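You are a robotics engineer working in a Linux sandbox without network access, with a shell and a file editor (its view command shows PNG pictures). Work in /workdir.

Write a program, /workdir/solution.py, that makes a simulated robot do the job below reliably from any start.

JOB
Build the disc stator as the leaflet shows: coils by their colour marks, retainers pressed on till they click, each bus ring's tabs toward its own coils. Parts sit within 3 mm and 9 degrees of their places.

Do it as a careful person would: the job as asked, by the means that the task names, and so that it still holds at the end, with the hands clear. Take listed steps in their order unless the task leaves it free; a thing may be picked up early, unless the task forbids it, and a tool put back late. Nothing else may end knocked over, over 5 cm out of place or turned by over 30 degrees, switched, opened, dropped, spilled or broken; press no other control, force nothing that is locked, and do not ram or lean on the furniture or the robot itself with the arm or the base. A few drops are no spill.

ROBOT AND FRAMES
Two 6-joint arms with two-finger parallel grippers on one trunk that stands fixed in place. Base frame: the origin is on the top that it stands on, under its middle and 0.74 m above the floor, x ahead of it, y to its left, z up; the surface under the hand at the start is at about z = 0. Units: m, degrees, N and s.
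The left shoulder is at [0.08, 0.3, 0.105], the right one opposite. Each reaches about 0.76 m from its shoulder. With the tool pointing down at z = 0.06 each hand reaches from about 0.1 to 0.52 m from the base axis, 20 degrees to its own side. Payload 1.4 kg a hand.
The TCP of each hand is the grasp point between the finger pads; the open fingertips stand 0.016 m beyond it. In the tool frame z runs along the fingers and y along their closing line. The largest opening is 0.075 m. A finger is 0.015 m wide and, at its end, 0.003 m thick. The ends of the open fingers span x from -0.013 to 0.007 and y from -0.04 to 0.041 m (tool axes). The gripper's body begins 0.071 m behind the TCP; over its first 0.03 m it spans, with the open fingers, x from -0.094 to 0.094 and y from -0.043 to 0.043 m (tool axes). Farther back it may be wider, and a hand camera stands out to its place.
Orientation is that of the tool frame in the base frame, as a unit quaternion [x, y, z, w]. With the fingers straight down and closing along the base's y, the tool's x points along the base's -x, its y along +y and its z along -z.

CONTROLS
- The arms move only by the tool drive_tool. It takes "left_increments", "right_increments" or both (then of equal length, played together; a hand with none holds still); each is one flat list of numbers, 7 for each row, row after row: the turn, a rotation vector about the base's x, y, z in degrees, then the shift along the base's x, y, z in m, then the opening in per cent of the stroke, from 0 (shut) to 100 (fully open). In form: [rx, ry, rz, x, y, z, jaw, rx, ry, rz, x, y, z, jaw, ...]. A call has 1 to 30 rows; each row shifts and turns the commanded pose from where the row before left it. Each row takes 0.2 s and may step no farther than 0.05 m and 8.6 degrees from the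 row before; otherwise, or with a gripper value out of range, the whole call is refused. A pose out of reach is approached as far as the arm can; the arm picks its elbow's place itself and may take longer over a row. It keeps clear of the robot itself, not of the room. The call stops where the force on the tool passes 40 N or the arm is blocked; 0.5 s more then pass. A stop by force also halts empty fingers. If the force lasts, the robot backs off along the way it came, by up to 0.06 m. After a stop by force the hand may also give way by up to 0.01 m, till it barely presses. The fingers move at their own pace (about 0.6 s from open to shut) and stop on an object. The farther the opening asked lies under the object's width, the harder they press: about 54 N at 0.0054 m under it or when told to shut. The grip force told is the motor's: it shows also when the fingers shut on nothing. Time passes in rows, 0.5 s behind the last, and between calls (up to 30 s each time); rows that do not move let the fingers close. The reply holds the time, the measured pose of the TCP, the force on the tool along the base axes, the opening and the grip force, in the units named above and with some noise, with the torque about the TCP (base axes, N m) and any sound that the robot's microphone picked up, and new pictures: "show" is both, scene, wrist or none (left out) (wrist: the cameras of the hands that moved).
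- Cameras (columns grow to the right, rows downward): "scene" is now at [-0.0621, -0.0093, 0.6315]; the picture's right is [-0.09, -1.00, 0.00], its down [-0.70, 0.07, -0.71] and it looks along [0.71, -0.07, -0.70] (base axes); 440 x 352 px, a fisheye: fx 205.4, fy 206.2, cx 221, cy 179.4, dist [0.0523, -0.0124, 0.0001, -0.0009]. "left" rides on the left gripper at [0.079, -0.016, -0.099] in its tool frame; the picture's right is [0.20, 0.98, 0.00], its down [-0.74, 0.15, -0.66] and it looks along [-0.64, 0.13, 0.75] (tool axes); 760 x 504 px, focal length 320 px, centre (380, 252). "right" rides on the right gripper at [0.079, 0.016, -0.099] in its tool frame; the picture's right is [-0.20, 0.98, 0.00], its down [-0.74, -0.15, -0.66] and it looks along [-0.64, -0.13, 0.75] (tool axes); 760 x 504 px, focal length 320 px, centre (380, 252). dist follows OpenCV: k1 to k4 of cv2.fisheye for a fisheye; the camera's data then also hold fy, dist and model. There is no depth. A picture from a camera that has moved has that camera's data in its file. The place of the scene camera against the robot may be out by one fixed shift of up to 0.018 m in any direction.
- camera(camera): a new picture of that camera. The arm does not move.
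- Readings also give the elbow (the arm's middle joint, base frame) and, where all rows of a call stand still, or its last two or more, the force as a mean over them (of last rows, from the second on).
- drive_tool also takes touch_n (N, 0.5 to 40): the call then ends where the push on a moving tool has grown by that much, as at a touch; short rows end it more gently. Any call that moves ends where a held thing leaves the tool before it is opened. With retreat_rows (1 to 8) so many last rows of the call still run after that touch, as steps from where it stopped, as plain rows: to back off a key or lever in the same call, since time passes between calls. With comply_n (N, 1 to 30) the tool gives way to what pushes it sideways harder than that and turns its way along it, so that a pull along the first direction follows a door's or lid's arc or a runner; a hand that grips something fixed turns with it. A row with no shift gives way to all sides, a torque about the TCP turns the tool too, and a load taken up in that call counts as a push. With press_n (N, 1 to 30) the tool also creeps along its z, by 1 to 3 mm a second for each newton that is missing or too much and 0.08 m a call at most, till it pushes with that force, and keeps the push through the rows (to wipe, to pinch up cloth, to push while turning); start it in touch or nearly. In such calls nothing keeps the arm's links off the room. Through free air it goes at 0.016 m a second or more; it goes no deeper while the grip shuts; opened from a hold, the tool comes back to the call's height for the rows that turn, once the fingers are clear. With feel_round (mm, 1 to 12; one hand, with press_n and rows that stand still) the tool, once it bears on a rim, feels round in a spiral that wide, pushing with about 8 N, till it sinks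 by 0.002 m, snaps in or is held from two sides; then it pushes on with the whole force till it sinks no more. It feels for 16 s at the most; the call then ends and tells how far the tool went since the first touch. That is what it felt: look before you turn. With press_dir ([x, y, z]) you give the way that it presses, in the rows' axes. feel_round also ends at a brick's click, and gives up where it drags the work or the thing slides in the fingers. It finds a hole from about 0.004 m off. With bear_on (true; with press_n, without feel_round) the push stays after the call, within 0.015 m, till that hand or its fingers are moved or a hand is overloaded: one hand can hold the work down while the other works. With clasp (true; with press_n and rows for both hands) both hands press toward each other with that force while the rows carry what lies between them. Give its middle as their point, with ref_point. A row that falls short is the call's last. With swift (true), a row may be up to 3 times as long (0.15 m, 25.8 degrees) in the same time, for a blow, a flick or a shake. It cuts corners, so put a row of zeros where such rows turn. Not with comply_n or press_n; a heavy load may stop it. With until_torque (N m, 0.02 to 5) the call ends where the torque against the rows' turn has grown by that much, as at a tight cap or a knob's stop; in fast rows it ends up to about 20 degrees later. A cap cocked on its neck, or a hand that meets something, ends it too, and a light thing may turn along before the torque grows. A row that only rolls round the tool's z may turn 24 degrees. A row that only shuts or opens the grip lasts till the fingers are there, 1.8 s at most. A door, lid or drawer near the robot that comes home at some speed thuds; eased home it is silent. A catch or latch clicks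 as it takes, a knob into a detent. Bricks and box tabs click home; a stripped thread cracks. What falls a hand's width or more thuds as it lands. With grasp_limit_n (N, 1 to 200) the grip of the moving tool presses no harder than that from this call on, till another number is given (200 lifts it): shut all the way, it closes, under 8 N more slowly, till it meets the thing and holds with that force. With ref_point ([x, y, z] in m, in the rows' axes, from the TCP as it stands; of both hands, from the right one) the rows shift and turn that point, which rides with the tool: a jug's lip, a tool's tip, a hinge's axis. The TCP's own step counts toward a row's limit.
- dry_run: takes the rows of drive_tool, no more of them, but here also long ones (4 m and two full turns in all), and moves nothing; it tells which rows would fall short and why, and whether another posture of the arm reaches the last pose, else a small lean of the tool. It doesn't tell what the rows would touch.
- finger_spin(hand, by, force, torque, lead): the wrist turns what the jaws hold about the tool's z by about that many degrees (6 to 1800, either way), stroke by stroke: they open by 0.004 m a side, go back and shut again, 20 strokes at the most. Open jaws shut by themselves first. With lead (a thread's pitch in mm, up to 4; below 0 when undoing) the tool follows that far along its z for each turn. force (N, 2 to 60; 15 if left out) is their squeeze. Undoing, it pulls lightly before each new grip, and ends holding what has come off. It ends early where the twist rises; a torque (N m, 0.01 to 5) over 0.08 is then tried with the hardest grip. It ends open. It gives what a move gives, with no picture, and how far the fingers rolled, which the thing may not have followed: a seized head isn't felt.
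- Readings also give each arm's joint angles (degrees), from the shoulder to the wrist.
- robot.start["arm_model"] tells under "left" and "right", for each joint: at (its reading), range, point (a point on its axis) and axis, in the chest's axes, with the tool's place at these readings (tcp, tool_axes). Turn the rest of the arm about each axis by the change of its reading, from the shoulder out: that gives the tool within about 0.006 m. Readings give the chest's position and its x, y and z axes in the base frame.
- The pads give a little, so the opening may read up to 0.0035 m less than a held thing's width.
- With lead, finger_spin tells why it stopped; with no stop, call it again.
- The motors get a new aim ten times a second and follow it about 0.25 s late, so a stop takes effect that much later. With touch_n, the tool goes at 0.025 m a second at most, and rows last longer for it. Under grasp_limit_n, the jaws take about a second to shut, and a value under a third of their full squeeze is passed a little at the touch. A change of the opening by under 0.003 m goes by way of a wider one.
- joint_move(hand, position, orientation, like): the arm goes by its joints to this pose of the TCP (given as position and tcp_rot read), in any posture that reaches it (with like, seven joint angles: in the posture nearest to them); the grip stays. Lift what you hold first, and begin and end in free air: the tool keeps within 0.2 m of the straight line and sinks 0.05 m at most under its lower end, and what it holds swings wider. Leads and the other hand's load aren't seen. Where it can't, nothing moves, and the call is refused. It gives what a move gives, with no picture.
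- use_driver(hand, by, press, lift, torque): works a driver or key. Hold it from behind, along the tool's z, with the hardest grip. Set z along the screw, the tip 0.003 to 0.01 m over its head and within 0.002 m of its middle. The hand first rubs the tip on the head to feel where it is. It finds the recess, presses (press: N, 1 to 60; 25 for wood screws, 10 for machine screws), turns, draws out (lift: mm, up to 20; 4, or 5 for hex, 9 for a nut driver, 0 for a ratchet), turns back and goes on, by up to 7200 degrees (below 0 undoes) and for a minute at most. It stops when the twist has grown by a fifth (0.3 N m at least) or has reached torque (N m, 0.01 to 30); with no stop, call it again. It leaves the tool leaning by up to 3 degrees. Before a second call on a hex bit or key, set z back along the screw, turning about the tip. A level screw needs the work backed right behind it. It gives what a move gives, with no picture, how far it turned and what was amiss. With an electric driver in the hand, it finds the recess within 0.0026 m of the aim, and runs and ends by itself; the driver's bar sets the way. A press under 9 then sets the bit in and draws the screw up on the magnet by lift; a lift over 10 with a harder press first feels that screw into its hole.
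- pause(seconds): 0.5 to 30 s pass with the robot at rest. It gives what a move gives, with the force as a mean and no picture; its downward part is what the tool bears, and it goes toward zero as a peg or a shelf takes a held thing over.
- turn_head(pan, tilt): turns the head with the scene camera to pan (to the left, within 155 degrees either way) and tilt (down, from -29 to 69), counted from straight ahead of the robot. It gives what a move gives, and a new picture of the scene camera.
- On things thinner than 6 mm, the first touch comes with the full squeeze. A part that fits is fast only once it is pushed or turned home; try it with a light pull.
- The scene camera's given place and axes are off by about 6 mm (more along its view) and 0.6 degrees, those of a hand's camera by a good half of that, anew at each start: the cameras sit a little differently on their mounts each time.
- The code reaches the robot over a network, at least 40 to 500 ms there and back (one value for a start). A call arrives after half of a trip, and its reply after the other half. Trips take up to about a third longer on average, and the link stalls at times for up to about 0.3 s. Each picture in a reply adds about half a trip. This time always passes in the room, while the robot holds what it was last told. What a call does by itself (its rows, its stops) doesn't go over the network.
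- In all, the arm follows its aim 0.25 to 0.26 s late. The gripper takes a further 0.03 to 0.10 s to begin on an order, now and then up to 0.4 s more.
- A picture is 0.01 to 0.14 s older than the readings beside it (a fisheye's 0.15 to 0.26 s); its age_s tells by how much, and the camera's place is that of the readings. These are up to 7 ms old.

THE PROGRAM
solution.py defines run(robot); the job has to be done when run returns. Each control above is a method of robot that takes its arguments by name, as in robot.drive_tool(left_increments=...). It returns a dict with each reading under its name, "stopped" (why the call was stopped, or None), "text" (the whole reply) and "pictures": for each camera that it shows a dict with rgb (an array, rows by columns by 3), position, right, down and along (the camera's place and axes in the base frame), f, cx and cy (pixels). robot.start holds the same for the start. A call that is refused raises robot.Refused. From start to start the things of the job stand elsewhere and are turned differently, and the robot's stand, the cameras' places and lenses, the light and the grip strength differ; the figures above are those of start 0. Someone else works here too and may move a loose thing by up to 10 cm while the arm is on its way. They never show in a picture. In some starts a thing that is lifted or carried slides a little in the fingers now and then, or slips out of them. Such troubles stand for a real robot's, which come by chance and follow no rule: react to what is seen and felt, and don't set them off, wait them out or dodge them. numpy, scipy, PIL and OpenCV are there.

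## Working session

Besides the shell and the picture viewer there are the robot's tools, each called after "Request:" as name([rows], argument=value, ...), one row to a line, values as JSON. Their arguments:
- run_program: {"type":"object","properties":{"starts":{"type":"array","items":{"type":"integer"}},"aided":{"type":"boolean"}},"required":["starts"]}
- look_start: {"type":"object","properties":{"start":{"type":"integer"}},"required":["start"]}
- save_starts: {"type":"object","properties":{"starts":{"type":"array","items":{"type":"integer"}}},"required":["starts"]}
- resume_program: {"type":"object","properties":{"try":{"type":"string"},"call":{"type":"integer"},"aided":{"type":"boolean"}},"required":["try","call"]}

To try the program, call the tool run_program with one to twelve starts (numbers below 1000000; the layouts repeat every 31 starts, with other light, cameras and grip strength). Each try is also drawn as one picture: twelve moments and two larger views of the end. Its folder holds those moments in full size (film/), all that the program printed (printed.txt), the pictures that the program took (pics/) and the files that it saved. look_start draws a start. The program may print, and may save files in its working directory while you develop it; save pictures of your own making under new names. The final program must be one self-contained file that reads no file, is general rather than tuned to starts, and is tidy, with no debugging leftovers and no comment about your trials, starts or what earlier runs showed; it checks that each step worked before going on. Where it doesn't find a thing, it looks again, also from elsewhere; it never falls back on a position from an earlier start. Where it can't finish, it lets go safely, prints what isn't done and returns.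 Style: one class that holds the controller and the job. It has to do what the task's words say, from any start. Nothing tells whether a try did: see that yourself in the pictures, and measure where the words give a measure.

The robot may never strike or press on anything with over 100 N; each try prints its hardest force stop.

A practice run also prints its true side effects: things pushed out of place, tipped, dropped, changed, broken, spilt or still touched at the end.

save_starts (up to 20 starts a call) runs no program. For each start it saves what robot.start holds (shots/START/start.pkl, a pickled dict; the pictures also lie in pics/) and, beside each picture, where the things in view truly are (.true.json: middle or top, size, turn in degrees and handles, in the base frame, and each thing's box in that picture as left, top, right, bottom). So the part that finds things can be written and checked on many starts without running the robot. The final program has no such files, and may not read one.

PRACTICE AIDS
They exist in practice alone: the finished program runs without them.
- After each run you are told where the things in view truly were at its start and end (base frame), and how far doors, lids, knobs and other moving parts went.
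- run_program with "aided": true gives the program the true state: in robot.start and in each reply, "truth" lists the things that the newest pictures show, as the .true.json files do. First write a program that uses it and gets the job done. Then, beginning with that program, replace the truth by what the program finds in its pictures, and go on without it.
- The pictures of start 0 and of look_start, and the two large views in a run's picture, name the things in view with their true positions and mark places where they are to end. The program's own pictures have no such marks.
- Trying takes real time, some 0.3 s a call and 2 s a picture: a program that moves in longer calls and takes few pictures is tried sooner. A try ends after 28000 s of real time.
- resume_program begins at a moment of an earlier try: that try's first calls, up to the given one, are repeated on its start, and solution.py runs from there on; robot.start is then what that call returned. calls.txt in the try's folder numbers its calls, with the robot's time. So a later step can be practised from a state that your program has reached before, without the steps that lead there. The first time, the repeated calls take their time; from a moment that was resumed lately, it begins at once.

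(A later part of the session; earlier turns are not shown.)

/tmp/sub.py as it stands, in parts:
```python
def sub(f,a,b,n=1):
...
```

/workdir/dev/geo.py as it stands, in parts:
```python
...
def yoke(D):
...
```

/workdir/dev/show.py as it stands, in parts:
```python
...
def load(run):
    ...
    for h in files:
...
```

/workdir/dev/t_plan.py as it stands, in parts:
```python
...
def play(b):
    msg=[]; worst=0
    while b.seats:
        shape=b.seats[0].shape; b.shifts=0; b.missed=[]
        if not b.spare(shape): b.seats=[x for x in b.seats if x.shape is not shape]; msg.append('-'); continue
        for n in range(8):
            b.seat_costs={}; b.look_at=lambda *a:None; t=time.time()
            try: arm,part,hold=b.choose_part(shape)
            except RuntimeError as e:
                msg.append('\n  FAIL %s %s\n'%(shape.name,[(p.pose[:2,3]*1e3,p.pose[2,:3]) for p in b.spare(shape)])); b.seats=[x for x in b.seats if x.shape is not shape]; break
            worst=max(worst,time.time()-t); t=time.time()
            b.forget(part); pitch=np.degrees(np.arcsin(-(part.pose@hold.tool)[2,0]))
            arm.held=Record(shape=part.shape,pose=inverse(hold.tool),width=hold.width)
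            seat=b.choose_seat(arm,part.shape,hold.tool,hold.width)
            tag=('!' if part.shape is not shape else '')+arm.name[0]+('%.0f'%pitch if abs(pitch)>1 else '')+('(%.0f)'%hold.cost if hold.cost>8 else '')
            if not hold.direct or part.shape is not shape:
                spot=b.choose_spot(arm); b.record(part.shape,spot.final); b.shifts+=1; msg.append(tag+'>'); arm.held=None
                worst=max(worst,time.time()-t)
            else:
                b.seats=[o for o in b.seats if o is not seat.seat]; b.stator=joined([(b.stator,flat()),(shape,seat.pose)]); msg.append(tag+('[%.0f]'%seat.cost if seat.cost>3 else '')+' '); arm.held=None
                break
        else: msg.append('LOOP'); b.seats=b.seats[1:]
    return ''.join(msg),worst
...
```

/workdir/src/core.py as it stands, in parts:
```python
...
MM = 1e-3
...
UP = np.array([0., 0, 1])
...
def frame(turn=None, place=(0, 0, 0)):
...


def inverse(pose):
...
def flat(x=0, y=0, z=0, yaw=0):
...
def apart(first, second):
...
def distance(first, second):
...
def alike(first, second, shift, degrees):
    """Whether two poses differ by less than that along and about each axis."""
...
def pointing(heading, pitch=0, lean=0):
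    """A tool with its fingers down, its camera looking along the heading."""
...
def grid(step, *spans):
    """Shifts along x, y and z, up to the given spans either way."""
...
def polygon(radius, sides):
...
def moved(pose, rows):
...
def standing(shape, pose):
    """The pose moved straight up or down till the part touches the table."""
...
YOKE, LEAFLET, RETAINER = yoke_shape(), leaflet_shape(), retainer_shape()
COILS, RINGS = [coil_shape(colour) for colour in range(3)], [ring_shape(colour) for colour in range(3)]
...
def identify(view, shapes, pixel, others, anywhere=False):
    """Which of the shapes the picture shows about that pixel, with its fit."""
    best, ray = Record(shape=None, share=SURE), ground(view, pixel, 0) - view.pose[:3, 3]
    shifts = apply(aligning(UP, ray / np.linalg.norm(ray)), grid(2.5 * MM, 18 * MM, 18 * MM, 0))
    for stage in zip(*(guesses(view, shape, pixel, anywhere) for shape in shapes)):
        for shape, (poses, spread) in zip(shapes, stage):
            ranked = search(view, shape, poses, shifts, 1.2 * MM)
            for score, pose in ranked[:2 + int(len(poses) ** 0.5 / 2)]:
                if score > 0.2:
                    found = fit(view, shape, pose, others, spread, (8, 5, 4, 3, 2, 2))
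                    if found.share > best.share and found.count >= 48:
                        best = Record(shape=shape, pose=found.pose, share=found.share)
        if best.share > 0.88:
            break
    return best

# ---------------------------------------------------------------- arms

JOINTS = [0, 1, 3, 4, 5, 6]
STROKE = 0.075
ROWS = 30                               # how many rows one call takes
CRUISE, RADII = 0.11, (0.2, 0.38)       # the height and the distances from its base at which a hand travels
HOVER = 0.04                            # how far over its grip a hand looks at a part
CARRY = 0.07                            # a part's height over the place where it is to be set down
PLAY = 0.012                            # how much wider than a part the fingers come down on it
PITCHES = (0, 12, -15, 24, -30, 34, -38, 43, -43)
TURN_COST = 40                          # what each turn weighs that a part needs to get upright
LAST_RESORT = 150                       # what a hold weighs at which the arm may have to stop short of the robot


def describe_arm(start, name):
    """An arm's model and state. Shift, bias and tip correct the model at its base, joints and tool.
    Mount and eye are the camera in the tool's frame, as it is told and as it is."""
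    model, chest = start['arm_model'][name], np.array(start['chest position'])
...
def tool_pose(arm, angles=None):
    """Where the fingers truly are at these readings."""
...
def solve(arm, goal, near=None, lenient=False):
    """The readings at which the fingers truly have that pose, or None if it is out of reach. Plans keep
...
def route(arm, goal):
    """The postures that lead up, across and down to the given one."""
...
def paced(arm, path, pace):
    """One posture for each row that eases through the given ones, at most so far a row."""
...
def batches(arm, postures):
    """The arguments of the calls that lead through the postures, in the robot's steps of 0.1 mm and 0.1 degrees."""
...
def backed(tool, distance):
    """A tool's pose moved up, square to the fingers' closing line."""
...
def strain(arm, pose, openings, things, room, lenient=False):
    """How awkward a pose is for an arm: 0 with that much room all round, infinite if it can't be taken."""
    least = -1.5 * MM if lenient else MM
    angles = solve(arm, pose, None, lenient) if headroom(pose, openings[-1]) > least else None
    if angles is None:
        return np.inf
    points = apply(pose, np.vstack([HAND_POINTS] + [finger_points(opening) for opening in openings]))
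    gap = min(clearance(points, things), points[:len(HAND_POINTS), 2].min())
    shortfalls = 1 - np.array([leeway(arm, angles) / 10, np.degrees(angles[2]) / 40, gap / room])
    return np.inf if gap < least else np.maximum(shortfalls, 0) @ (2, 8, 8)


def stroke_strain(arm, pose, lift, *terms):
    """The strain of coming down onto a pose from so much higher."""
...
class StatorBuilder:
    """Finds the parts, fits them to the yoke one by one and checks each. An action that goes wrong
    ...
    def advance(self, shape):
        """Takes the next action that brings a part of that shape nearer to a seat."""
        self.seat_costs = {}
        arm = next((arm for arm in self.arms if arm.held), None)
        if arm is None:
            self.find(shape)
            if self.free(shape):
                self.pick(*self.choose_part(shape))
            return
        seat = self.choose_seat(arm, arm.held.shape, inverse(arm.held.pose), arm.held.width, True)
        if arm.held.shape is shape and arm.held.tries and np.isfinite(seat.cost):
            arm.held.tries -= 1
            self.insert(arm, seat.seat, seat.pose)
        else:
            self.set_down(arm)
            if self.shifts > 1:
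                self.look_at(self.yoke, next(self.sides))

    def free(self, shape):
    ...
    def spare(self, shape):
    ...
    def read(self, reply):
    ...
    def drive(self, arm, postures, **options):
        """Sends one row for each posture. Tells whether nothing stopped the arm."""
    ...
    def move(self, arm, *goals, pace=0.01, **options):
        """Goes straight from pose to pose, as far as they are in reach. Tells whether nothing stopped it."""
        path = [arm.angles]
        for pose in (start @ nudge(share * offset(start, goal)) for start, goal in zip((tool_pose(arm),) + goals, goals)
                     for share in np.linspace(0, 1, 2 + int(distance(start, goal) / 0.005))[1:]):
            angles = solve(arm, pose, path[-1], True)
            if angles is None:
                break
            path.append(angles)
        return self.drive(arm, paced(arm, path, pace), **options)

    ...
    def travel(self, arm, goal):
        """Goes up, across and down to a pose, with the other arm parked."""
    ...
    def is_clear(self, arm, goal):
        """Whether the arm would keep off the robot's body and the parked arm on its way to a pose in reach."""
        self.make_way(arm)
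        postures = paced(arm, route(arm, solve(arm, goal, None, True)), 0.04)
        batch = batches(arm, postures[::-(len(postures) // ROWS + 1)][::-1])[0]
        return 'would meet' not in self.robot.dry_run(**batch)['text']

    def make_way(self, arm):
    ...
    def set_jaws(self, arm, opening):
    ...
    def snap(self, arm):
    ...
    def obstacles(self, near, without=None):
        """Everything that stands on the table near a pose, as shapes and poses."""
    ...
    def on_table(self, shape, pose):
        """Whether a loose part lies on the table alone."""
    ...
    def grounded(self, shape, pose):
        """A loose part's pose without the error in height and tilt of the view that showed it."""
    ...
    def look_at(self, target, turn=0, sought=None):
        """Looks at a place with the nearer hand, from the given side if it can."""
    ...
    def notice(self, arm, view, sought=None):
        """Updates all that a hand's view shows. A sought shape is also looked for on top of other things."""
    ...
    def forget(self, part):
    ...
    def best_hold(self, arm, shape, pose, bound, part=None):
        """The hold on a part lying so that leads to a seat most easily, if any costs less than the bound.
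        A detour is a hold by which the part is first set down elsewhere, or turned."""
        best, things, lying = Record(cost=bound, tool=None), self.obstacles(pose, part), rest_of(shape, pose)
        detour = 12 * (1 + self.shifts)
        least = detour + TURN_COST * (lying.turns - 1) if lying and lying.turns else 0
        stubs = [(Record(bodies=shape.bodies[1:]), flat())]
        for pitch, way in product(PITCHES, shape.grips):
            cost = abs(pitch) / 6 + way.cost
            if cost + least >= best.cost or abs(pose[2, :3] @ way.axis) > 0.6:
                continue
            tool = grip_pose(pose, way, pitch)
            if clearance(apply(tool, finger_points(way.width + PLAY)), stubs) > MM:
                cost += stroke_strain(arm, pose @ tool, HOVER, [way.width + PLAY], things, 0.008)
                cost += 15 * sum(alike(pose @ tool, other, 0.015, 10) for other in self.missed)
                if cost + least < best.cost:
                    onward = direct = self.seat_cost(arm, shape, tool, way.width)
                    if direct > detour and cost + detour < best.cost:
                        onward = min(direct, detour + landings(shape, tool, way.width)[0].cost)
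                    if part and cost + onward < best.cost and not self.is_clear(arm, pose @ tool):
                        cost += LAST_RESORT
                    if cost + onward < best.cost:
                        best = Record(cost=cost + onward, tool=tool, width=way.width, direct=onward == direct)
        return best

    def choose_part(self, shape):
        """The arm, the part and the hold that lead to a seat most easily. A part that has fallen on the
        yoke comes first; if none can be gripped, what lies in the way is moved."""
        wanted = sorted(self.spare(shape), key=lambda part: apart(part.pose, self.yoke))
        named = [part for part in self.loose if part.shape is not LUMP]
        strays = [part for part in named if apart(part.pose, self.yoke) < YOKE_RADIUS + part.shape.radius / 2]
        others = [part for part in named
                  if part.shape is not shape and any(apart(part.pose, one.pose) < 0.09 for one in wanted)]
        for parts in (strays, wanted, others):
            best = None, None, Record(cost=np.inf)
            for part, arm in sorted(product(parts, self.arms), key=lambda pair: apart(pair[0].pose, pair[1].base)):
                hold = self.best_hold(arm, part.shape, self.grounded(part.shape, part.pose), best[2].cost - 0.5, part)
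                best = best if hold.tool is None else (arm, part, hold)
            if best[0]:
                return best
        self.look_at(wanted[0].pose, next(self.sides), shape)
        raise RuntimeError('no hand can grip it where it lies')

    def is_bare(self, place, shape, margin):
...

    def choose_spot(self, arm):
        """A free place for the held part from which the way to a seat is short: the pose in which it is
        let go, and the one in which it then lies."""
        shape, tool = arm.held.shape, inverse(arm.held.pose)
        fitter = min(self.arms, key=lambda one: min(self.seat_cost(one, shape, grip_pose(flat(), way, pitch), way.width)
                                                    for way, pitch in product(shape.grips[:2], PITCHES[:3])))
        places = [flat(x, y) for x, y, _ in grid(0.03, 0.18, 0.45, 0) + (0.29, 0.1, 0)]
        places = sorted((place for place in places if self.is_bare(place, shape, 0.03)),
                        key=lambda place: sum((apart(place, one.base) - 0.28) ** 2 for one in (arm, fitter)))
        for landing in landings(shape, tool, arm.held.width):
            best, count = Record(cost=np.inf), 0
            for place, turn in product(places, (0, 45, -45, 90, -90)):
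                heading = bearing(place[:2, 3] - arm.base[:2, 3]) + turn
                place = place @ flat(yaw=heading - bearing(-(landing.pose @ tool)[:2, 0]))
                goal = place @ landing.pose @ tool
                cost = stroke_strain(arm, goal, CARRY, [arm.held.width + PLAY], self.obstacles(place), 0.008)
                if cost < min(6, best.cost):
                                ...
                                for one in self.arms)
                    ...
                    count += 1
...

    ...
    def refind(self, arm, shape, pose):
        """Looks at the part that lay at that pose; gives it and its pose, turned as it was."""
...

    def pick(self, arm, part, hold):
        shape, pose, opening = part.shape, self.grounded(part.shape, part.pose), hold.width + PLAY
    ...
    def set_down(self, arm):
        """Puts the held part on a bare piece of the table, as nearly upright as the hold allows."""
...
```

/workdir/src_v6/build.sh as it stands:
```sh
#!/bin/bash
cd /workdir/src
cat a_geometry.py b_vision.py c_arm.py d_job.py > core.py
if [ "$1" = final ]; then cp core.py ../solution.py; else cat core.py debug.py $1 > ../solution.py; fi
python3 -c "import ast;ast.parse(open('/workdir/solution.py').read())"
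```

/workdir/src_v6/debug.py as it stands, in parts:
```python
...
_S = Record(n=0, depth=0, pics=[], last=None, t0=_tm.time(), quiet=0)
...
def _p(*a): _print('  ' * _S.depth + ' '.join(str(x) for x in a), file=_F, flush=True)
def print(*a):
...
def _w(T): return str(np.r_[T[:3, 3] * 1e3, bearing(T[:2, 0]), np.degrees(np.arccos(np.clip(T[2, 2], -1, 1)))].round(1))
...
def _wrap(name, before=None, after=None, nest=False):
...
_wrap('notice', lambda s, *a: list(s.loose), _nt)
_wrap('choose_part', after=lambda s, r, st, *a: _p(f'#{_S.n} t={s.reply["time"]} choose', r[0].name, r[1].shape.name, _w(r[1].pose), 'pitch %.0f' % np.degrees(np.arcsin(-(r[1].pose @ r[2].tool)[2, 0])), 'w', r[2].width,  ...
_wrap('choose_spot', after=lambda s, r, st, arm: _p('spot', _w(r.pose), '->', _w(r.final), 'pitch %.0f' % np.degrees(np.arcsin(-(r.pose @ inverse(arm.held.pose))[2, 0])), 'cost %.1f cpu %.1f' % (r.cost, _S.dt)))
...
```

View /workdir/runs/033_start135/film.png

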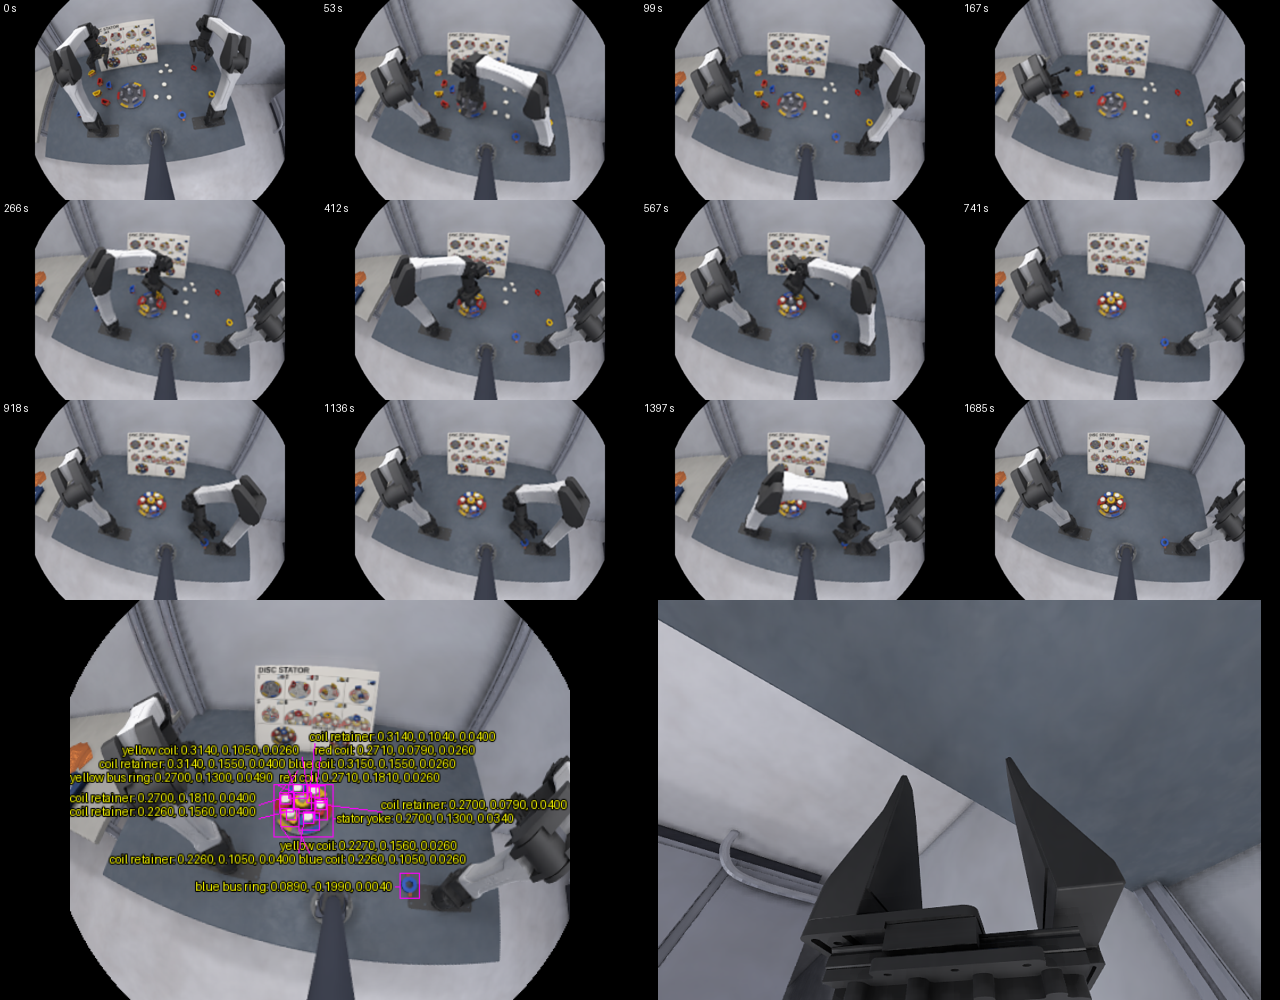

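```bash
cd /workdir; sed -n 349,364p runs/033_start135/dbg.txt | cut -c1-250; sed -n 392,406p runs/033_start135/dbg.txt | cut -c1-250; ls runs/033_start135/pics | wc -l; ls runs/033_start135/pics | sed -n '330,400p' | tr '\n' ' '; cat dev/show.py
```

```text
  #500 {} F [0.6, 1.0, 3.1] z 0.0844 w 0.0746 right hand out of reach, approached as far as the arm can: row 17 (row 17: the arm would meet the robot's body; short by 0.008 m and 0.0 degrees) | stops so far: 1
  #501 refind [  95.6 -202.4    4.6    8.6    0.4] tool [  94.5 -200.6   72.5 -173.   140.4] cpu 0.1
  #502 {} F [-0.7, -0.1, 1.8] z 0.0845 w 0.0559 right hand out of reach, approached as far as the arm can: row 2 (row 2: the arm would meet the robot's body; short by 0.005 m and 0.0 degrees) | stops so far: 1
  #503 {'touch_n': 10} F [0.0, 0.1, 2.2] z 0.0844 w 0.0559 right hand out of reach, approached as far as the arm can: row 2 (row 2: the arm would meet the robot's body; short by 0.006 m and 0.0 degrees) | stops so far: 1
    #504 notice cpu 0.7 +unknown thing[  9.8 -18.   16.    0.    0. ]
  #504 refind [  95.3 -201.8    5.     8.5    0.4] tool [  93.6 -203.4   72.7 -173.1  140.3] cpu 0.7
  #505 {'touch_n': 12} F [-1.6, -1.3, 2.1] z 0.0846 w 0.0559 right hand out of reach, approached as far as the arm can: row 6 (row 6: the arm would meet the robot's body; short by 0.003 m and 0.0 degrees) | stops so far: 1
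  #506 refind [  95.6 -201.4    4.9    8.8    0.3] tool [  95.1 -202.4   72.8 -172.3  140.3] cpu 0.1
  #507 {'touch_n': 12} F [0.1, 0.0, 2.8] z 0.0849 w 0.0559 right hand out of reach, approached as far as the arm can: row 7 (row 7: the arm would meet the robot's body; short by 0.003 m and 0.0 degrees) | stops so far: 1
  #508 refind [  95.7 -201.9    4.7    8.8    0.4] tool [  96.1 -202.3   72.8 -172.1  140.5] cpu 0.1
  #509 {'touch_n': 12} F [0.7, 0.9, 1.9] z 0.0849 w 0.0553 right hand out of reach, approached as far as the arm can: row 7 (row 7: the arm would meet the robot's body; short by 0.003 m and 0.0 degrees) | stops so far: 1
  #510 refind [  95.7 -201.9    4.7    8.8    0.3] tool [  96.1 -202.3   72.7 -172.1  140.6] cpu 0.1
  #511 {'touch_n': 12} F [-1.5, 0.0, 2.1] z 0.085 w 0.0557 right hand out of reach, approached as far as the arm can: row 6 (row 6: the arm would meet the robot's body; short by 0.003 m and 0.0 degrees) | stops so far: 1
  #512 refind [  95.4 -201.6    4.7    8.7    0.4] tool [  96.2 -201.8   72.8 -171.9  140.6] cpu 0.1
  #513 {} F [0.8, -0.2, -0.4] z 0.0871 w 0.0555 stops so far: 1
Planning afresh for a blue bus ring: the fingers do not get around it.
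  #539 {} F [-0.1, 0.2, 2.4] z 0.0696 w 0.0744 stops so far: 2
  #540 refind [  95.8 -201.2    5.5    8.3    0.6] tool [  99.4 -200.2   58.1 -144.2  142. ] cpu 0.1
  #541 {} F [1.6, 0.8, -0.3] z 0.0685 w 0.0574 stops so far: 3 | stopped in row 3 (right hand): the arm was blocked (hand on the robot's body); the commanded pose is now the measured one
  #542 {'touch_n': 10} F [-0.5, 1.3, 0.0] z 0.0685 w 0.0574 right hand out of reach, approached as far as the arm can: row 2 (row 2: the arm would meet the robot's body; short by 0.006 m and 0.0 degrees) | stops so far: 3
  #543 refind [  95.7 -200.8    5.4    8.5    0.2] tool [ 102.2 -204.7   57.3 -143.7  141.8] cpu 0.1
  #544 {'touch_n': 12} F [3.3, 0.5, 4.9] z 0.0686 w 0.0578 right hand out of reach, approached as far as the arm can: row 6 (row 6: the arm would meet the robot's body; short by 0.003 m and 0.0 degrees) | stops so far: 3
  #545 refind [  95.3 -200.3    5.6    8.5    0.2] tool [ 101.9 -204.2   57.2 -143.8  141.3] cpu 0.1
  #546 {'touch_n': 12} F [4.3, 1.2, 4.8] z 0.0685 w 0.0578 right hand out of reach, approached as far as the arm can: row 12 (row 12: the arm would meet the robot's body; short by 0.004 m and 0.0 degrees) | stops so far: 3
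  #547 refind [  95.2 -200.3    5.6    8.6    0.3] tool [ 101.9 -204.3   57.2 -143.8  141.3] cpu 0.1
  #548 {'touch_n': 12} F [3.0, -1.8, 3.5] z 0.0685 w 0.0575 right hand out of reach, approached as far as the arm can: row 7 (row 7: the arm would meet the robot's body; short by 0.003 m and 0.0 degrees) | stops so far: 3
  #549 refind [  94.4 -200.3    5.5    8.7    0.5] tool [ 101.  -204.2   57.  -143.7  141.2] cpu 0.1
  #550 {'touch_n': 12} F [3.0, -1.3, 4.8] z 0.0685 w 0.0575 right hand out of reach, approached as far as the arm can: row 6 (row 6: the arm would meet the robot's body; short by 0.003 m and 0.0 degrees) | stops so far: 3
  #551 refind [  94.4 -200.3    5.4    8.6    0.2] tool [ 101.  -204.2   57.  -143.7  141.2] cpu 0.1
  #552 {} F [1.9, 0.2, -0.2] z 0.0789 w 0.056 stops so far: 3
Planning afresh for a blue bus ring: the fingers do not get around it.
580
305_left.png 307_left.json 307_left.png 311_left.json 311_left.png 318_left.json 318_left.png 326_left.json 326_left.png 329_left.json 329_left.png 331_left.json 331_left.png 335_left.json 335_left.png 337_left.json 337_left.png 339_left.json 339_left.png 341_left.json 341_left.png 345_left.json 345_left.png 352_left.json 352_left.png 360_left.json 360_left.png 363_left.json 363_left.png 366_left.json 366_left.png 369_left.json 369_left.png 371_left.json 371_left.png 373_left.json 373_left.png 375_left.json 375_left.png 379_left.json 379_left.png 385_left.json 385_left.png 392_right.json 392_right.png 395_right.json 395_right.png 397_right.json 397_right.png 400_right.json 400_right.png 402_right.json 402_right.png 404_right.json 404_right.png 407_right.json 407_right.png 409_right.json 409_right.png 411_right.json 411_right.png 413_right.json 413_right.png 417_right.json 417_right.png 423_right.json 423_right.png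 429_right.json 429_right.png 432_right.json 432_right.png import sys,pickle,json,glob,os,time
exec(open('/workdir/src/core.py').read())
sys.path.insert(0,'/workdir/dev'); from mont import mont
from PIL import Image
np.set_printoptions(suppress=True,linewidth=200,precision=2)
SH={x.name:x for x in COILS+RINGS+[RETAINER,LUMP]}; SH['yoke']=YOKE; SH['leaflet']=LEAFLET
W=lambda T:np.r_[T[:3, 3] * 1e3, bearing(T[:2, 0]), np.degrees(np.arccos(np.clip(T[2, 2],-1,1)))].round(1)
def load(run):
    d=glob.glob(f'/workdir/runs/{run}')[0]; L=pickle.load(open(d+'/log.pkl','rb'))
    files={h:sorted((f for f in glob.glob(f'{d}/pics/*_{h}.json') if not os.path.basename(f).startswith('000') and 'true' not in f),key=lambda f:int(os.path.basename(f).split('_')[0])) for h in('left','right')}
    for h in files:
        E=[e for e in L if e['hand']==h]
        for e,f in zip(E,files[h][len(files[h])-len(E):]): e['file']=f[:-5]
    return {e['n']:e for e in L}
def view_of(e):
    j=json.load(open(e['file']+'.json')); j['rgb']=np.array(Image.open(e['file']+'.png').convert('RGB'))
    return make_view(j,e['pose'],e['table'])
def stator_of(e): return joined([(YOKE,flat())]+[(SH[a],p) for a,p in e['fitted']])
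def crop(v,centre,half,size,draw=()):
    c=image_of(v,centre[None])[0][0] if len(centre)==3 else np.array(centre); k=size/(2*half)
    M=np.array([[k,0,size/2-k*c[0]],[0,k,size/2-k*c[1]]]); im=cv2.warpAffine(v.rgb.astype(np.uint8),M,(size,size),flags=cv2.INTER_CUBIC)
    for sh,po,col,*o in draw:
        rows=visible(v,sh,po,o[0] if o else [])
        for u in (image_of(v,apply(po,rows[:,:3]))[0] if len(rows) else []): cv2.circle(im,tuple(((u-c)*k*4+size*2).round().astype(int)),4,col,-1,cv2.LINE_AA,2)
    return im
if __name__=='__main__':
    L=load(sys.argv[1]); half=int(sys.argv[2]); out=[]
    for n in sys.argv[3:]:
        plain=n.endswith('p'); e=L[int(n.strip('p'))]; v=view_of(e); F=[(finger_shape(e['width']),e['tool'])]
        best={}
        for a,p,q,s,c in e['log']:
            k=(a,)+tuple((q[:2,3]/0.03).round()) if a!='yoke' else (a,)
            if a!='leaflet' and (k not in best or s>best[k][1]): best[k]=(q,s,c)
        print(n,[(k[0],round(s,2),c) for k,(q,s,c) in best.items() if s>.4])
        dr=[] if plain else [(stator_of(e) if k[0]=='yoke' else SH[k[0]],q,(0,255,0) if s>.62 else (255,0,255),F) for k,(q,s,c) in best.items() if s>.4]
        if half: im=crop(v,apply(e['tool'],np.array([0,0,0.02])),half,400,dr)
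        else: im=crop(v,(380,380),380,640,dr)[:425]
        cv2.putText(im,n,(5,20),0,.7,(255,255,255),2); out.append(im)
    mont(out,'/workdir/view/a.png',min(len(out),2 if not half else 3 if len(out) in(5,6,9) else 4))
```

```bash
cd /workdir; grep -n "refind" runs/033_start135/dbg.txt | awk '{print $2}' | tail -60 | tr '\n' ' '; python3 dev/show.py 033_start135 0 469p 501p 540p 596p 2>&1 | tail -3
```

```text
#1011 #1014 #1016 #1018 #1020 #1022 #1040 #1043 #1045 #1047 #1049 #1051 #1084 #1087 #1089 #1091 #1093 #1095 #1174 #1177 #1179 #1181 #1183 #1185 #1203 #1206 #1208 #1210 #1212 #1214 #1235 #1238 #1240 #1242 #1244 #1246 #1284 #1287 #1289 #1291 #1293 #1295 #1330 #1333 #1335 #1337 #1339 #1341 #1359 #1362 #1364 #1366 #1368 #1370 #1403 #1406 #1408 #1410 #1412 #1414     plain=n.endswith('p'); e=L[int(n.strip('p'))]; v=view_of(e); F=[(finger_shape(e['width']),e['tool'])]
                             ~^^^^^^^^^^^^^^^^^^^
KeyError: 469
```

```bash
cd /workdir; sed -n 305,315p runs/033_start135/dbg.txt | cut -c1-200; python3 - <<'E'
import pickle
L=pickle.load(open('/workdir/runs/033_start135/log.pkl','rb'))
print([(e['n'],e['hand'][0]) for e in L if 440<e['n']<640])
E
python3 dev/show.py 033_start135 0 501p 540p 2>&1 | tail -3
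```

```text
  #453 held [-0.01 -0.   -0.    0.    0.    0.05] 0.92 119 w 0.0429 
     #453 yoke [280.6 128.5  -1.5  89.4   0.5] 0.84 666/1.00 117 ERR [-0.62  0.25 23.74  0.16 -0.1   0.24]  cpu 0.1
  #454 {'touch_n': 6} F [-2.1, -1.6, -0.7] z 0.0666 w 0.0429 stopped in row 11 (right hand): TOUCH
  #455 held [ 0.07 -0.03  0.32  0.26  0.06 -0.47] 0.79 102 w 0.0429 
     #455 yoke [278.6 129.4  -1.4  89.7   0.4] 0.81 656/0.99 127 ERR [ 0.12 -0.67  2.41  0.33 -0.57 -0.29]  cpu 0.1
  #458 CHECK 2.27 0.86 103 [ 0.23 -0.34  2.27  0.52 -0.43 -1.06] 
Fitted a yellow bus ring.
#462 DRY  body; short by 0.005 m and 0.0 degrees; no clear posture reaches the last pose from here; it does with the tool turned by [-14.0, 3.0, -6.0] degrees about the base axes)
#466 t=714.0 choose left blue bus ring [ 121.2 -149.2   10.1    9.     1.4] pitch -1 w 0.044 cost 3.3 cpu 0.6
    #468 notice cpu 0.4 -blue bus ring[ 121.2 -149.2   10.1    9.     1.4] +blue bus ring[  94.4 -201.7   14.2    8.3    1.1]
Planning afresh for a blue bus ring: it is no longer as it lay.
[(442, 'r'), (445, 'r'), (447, 'r'), (449, 'r'), (451, 'r'), (453, 'r'), (455, 'r'), (458, 'r'), (468, 'l'), (501, 'r'), (504, 'r'), (506, 'r'), (508, 'r'), (510, 'r'), (512, 'r'), (540, 'r'), (543, 'r'), (545, 'r'), (547, 'r'), (549, 'r'), (551, 'r'), (590, 'l'), (593, 'l'), (614, 'l'), (617, 'l')]
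501p [('blue bus ring', 0.99, 125)]
540p [('blue bus ring', 0.98, 123)]
```

View /workdir/view/a.png

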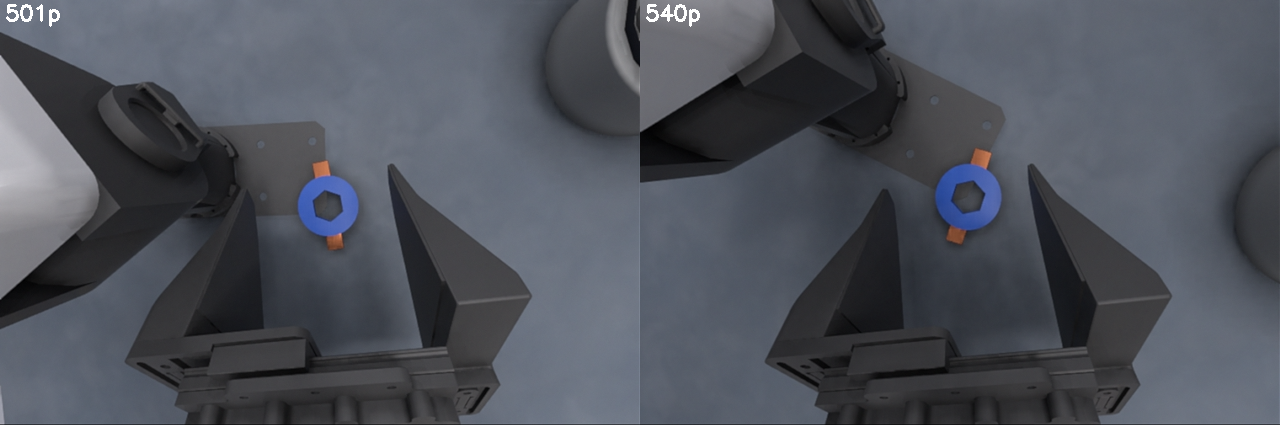

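```bash
cd /workdir; rm -rf src_v7; cp -r src src_v7; cat > /tmp/e1.py <<'E'
exec(open('/tmp/sub.py').read())
sub('d_job.py', '''        """Goes straight from pose to pose, as far as they are in reach. Tells whether nothing stopped it."""''',
'''        """Goes straight from pose to pose, leaving out what is out of reach. Tells whether nothing stopped it."""''')
sub('d_job.py', '''            if angles is None:
                break
            path.append(angles)
        return self.drive(arm, paced(arm, path, pace), **options)''', '''            if angles is not None and distance(pose, tool_pose(arm, path[-1])) < 0.03:
                path.append(angles)
        return self.drive(arm, paced(arm, path, pace), **options)''')
sub('d_job.py', '''        """Whether the arm would keep off the robot's body and the parked arm on its way to a pose in reach."""
        self.make_way(arm)
        postures = paced(arm, route(arm, solve(arm, goal, None, True)), 0.04)
        batch = batches(arm, postures[::-(len(postures) // ROWS + 1)][::-1])[0]
        return 'would meet' not in self.robot.dry_run(**batch)['text']''',
'''        """Whether the arm would keep off the robot's body and the parked arm on its way to a pose in reach,
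        and all round that pose."""
        self.make_way(arm)
        way = paced(arm, route(arm, solve(arm, goal, None, True)), 0.04)
        around = [solve(arm, flat(x, y) @ goal, way[-1], True) for x, y in polygon(0.009, 6)]
        postures = [*way[::-(len(way) // (ROWS - 6) + 1)][::-1], *(angles for angles in around if angles is not None)]
        return 'would meet' not in self.robot.dry_run(**batches(arm, postures)[0])['text']''')
sub('c_arm.py', '''LAST_RESORT = 150                       # what a hold weighs at which the arm may have to stop short of the robot
''', '')
sub('d_job.py', '''                    if part and cost + onward < best.cost and not self.is_clear(arm, pose @ tool):
                        cost += LAST_RESORT
                    if cost + onward < best.cost:
''', '''                    if cost + onward < best.cost and (part is None or self.is_clear(arm, pose @ tool)):
''')
sub('d_job.py', '''            if self.free(shape):
                self.pick(*self.choose_part(shape))
            return
''', '''            if self.free(shape):
                self.fetch(shape)
            return
''')
sub('d_job.py', '''        """The arm, the part and the hold that lead to a seat most easily. A part that has fallen on the
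        yoke comes first; if none can be gripped, what lies in the way is moved."""''',
'''        """The arm, the part and the hold that lead to a seat most easily, or None. A part that has fallen
        on the yoke comes first; if none can be gripped, what lies in the way is moved."""''')
sub('d_job.py', '''                return best
        self.look_at(wanted[0].pose, next(self.sides), shape)
        raise RuntimeError('no hand can grip it where it lies')
''', '''                return best
        return None

    def choose_drag(self, part):
        """The arm, the pose of its shut fingers on a part and the shift that draw the part into the open, or None."""
        pose, options = self.grounded(part.shape, part.pose), []
        places = [place for place in self.bare_places(part.shape) if place[0, 3] > 0.16
                  and RADII[0] < min(apart(place, arm.base) for arm in self.arms) < RADII[1]]
        shift = min(places, key=lambda place: apart(place, pose), default=pose)[:2, 3] - pose[:2, 3]
        things = self.obstacles(pose, part)
        for arm, heading, pitch in product(self.arms, range(0, 360, 20), (0, 20, -20, 36, -36)):
            tool = flat(*pose[:3, 3] + 2 * MM * UP) @ pointing(heading, pitch) @ flat(z=-0.016)
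            cost = abs(pitch) / 9 + 15 * sum(alike(tool, other, 0.015, 10) for other in self.missed)
            cost += sum(stroke_strain(arm, flat(*share * shift) @ tool, HOVER, [0], things, 0.05) for share in (0, 1))
            if np.isfinite(cost):
                options.append((cost, arm, tool))
        return next(((arm, tool, flat(*shift)) for _, arm, tool in sorted(options, key=lambda option: option[0])
                     if self.is_clear(arm, tool)), None)
''')
sub('d_job.py', '''    def choose_spot(self, arm):''', '''    def bare_places(self, shape):
        places = [flat(x, y) for x, y, _ in grid(0.03, 0.18, 0.45, 0) + (0.29, 0.1, 0)]
        return [place for place in places if self.is_bare(place, shape, 0.03)]

    def choose_spot(self, arm):''')
sub('d_job.py', '''        places = [flat(x, y) for x, y, _ in grid(0.03, 0.18, 0.45, 0) + (0.29, 0.1, 0)]
        places = sorted((place for place in places if self.is_bare(place, shape, 0.03)),
''', '''        places = sorted(self.bare_places(shape),
''')
sub('d_job.py', '''    def pick(self, arm, part, hold):''', '''    def fetch(self, shape):
        """Picks up a part. If none can be gripped, draws one into the open, or looks at it from another side."""
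        choice = self.choose_part(shape)
        if choice:
            self.pick(*choice)
            return
        part = self.spare(shape)[0]
        choice = self.on_table(shape, part.pose) and self.choose_drag(part)
        if choice:
            self.drag(part, *choice)
            return
        self.look_at(part.pose, next(self.sides), shape)
        raise RuntimeError('no hand gets at it where it lies')

    def drag(self, part, arm, tool, shift):
        """Shifts a part over the table with the shut fingertips pressed on it."""
        shape, pose = part.shape, self.grounded(part.shape, part.pose)
        self.missed.append(tool)
        arm.opening = STROKE
        self.travel(arm, backed(tool, HOVER))
        part, now = self.refind(arm, shape, pose)
        self.set_jaws(arm, 0)
        self.move(arm, frame(place=now[:3, 3] - pose[:3, 3] - 0.01 * UP) @ tool, pace=0.003, touch_n=4)
        self.move(arm, shift @ tool_pose(arm), pace=0.005, press_n=3, press_dir=[0, 0, -1])
        self.move(arm, backed(tool_pose(arm), HOVER))
        self.set_jaws(arm, STROKE)
        self.forget(part)
        self.lost = shift @ pose
        self.notice(arm, self.snap(arm))

    def pick(self, arm, part, hold):''')
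sub('debug.py', "_wrap('choose_part', after=lambda s, r, st, *a: _p(", "_wrap('choose_drag', after=lambda s, r, st, part: _p(f'#{_S.n} DRAG', part.shape.name, _w(part.pose), r and (r[0].name, _w(r[1]), 'pitch %.0f' % np.degrees(np.arcsin(-r[1][2, 0])), r[2][:2, 3] * 1e3), 'cpu %.1f' % _S.dt))\n_wrap('drag', nest=1)\n_wrap('choose_part', after=lambda s, r, st, *a: _p(f'#{_S.n} NO HOLD') if r is None else _p(")
E
python3 /tmp/e1.py; cat > src/exp_i.py <<'E'

_prepare = StatorBuilder.prepare
def _corner(self):
    _prepare(self)
    rng = np.random.default_rng(int(abs(self.yoke[0, 3]) * 1e6))
    shapes = [COILS[0], RETAINER, RINGS[0], COILS[1], RINGS[1]]
    sites = [(0, -75), (1, 75), (0, rng.uniform(-20, 60)), (1, rng.uniform(-60, 20))]
    for k, (a, b) in zip(rng.permutation(5), sites):
        shape, arm, b = shapes[k], self.arms[a], b + rng.uniform(-10, 10)
        try:
            self.missed, self.seat_costs = [], {}
            start = arm.base @ flat(yaw=b) @ flat(0.17); r = rng.uniform(0.075, 0.115); end = arm.base @ flat(yaw=b) @ flat(r)
            if not all(self.is_bare(p, shape, 0.0) for p in (start, end)): _p('site taken'); continue
            done = False
            opts = [(one, part, self.best_hold(one, shape, self.grounded(shape, part.pose), np.inf, part)) for part in self.spare(shape) if min(apart(part.pose, x.base) for x in self.arms) > 0.14 for one in sorted(self.arms, key=lambda x: x is not arm)[:1]]
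            opts = [o for o in opts if o[2].tool is not None]
            if not opts: _p('no option'); continue
            one, part, hold = min(opts, key=lambda o: o[2].cost)
            self.pick(one, part, hold)
            tool = inverse(one.held.pose)
            for turn in rng.permutation(np.arange(0, 360, 20)):
                place = standing(shape, start @ flat(yaw=turn))
                if stroke_strain(one, place @ tool, CARRY, [hold.width + PLAY], self.obstacles(place), 0.008) < 6 and self.is_clear(one, place @ tool): break
            else:
                self.set_down(one); _p('no place'); continue
            self.choose_spot = lambda arm: Record(pose=place, final=place)
            isb = self.is_bare; self.is_bare = lambda *a: True
            try: self.set_down(one)
            finally: del self.choose_spot, self.is_bare
            part = min(self.spare(shape), key=lambda p: apart(p.pose, start))
            pose = self.grounded(shape, part.pose)
            tool = flat(*pose[:3, 3] + 2 * MM * UP) @ pointing(b, -36) @ flat(z=-0.016)
            _p('PUSH', shape.name, _w(pose), '->', _w(end), 'r', r)
            self.drag(part, arm, tool, flat(*(end[:2, 3] - pose[:2, 3])))
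            self.look_at(end, 0, shape)
        except RuntimeError as e:
            _p('ERR', e)
            for arm in self.arms:
                if arm.held: self.set_down(arm)
    self.lost = None
    _p('CORNERED', *['\n    ' + p.shape.name + _w(p.pose) + ' r %.0f' % (1e3 * min(apart(p.pose, x.base) for x in self.arms)) for p in self.loose])
StatorBuilder.prepare = _corner
E
cd src; ./build.sh exp_i.py; awk 'length>120' core.py; cd ..; sed -i "s/try: arm,part,hold=b.choose_part(shape)/try: arm,part,hold=b.choose_part(shape)/; s/except RuntimeError as e:/except (RuntimeError,TypeError) as e:/" dev/t_plan.py; timeout 200 python3 dev/t_plan.py 1 0 "[0,1]"
```

```text
0 l l(13)>l l -l l l l r r r24 r24 r12 r-15(8) l12  7s worst 1.0
1 l l24 l l l l l l l r12 r r24 r24 r-15(9) r12(9)  10s worst 2.5
```

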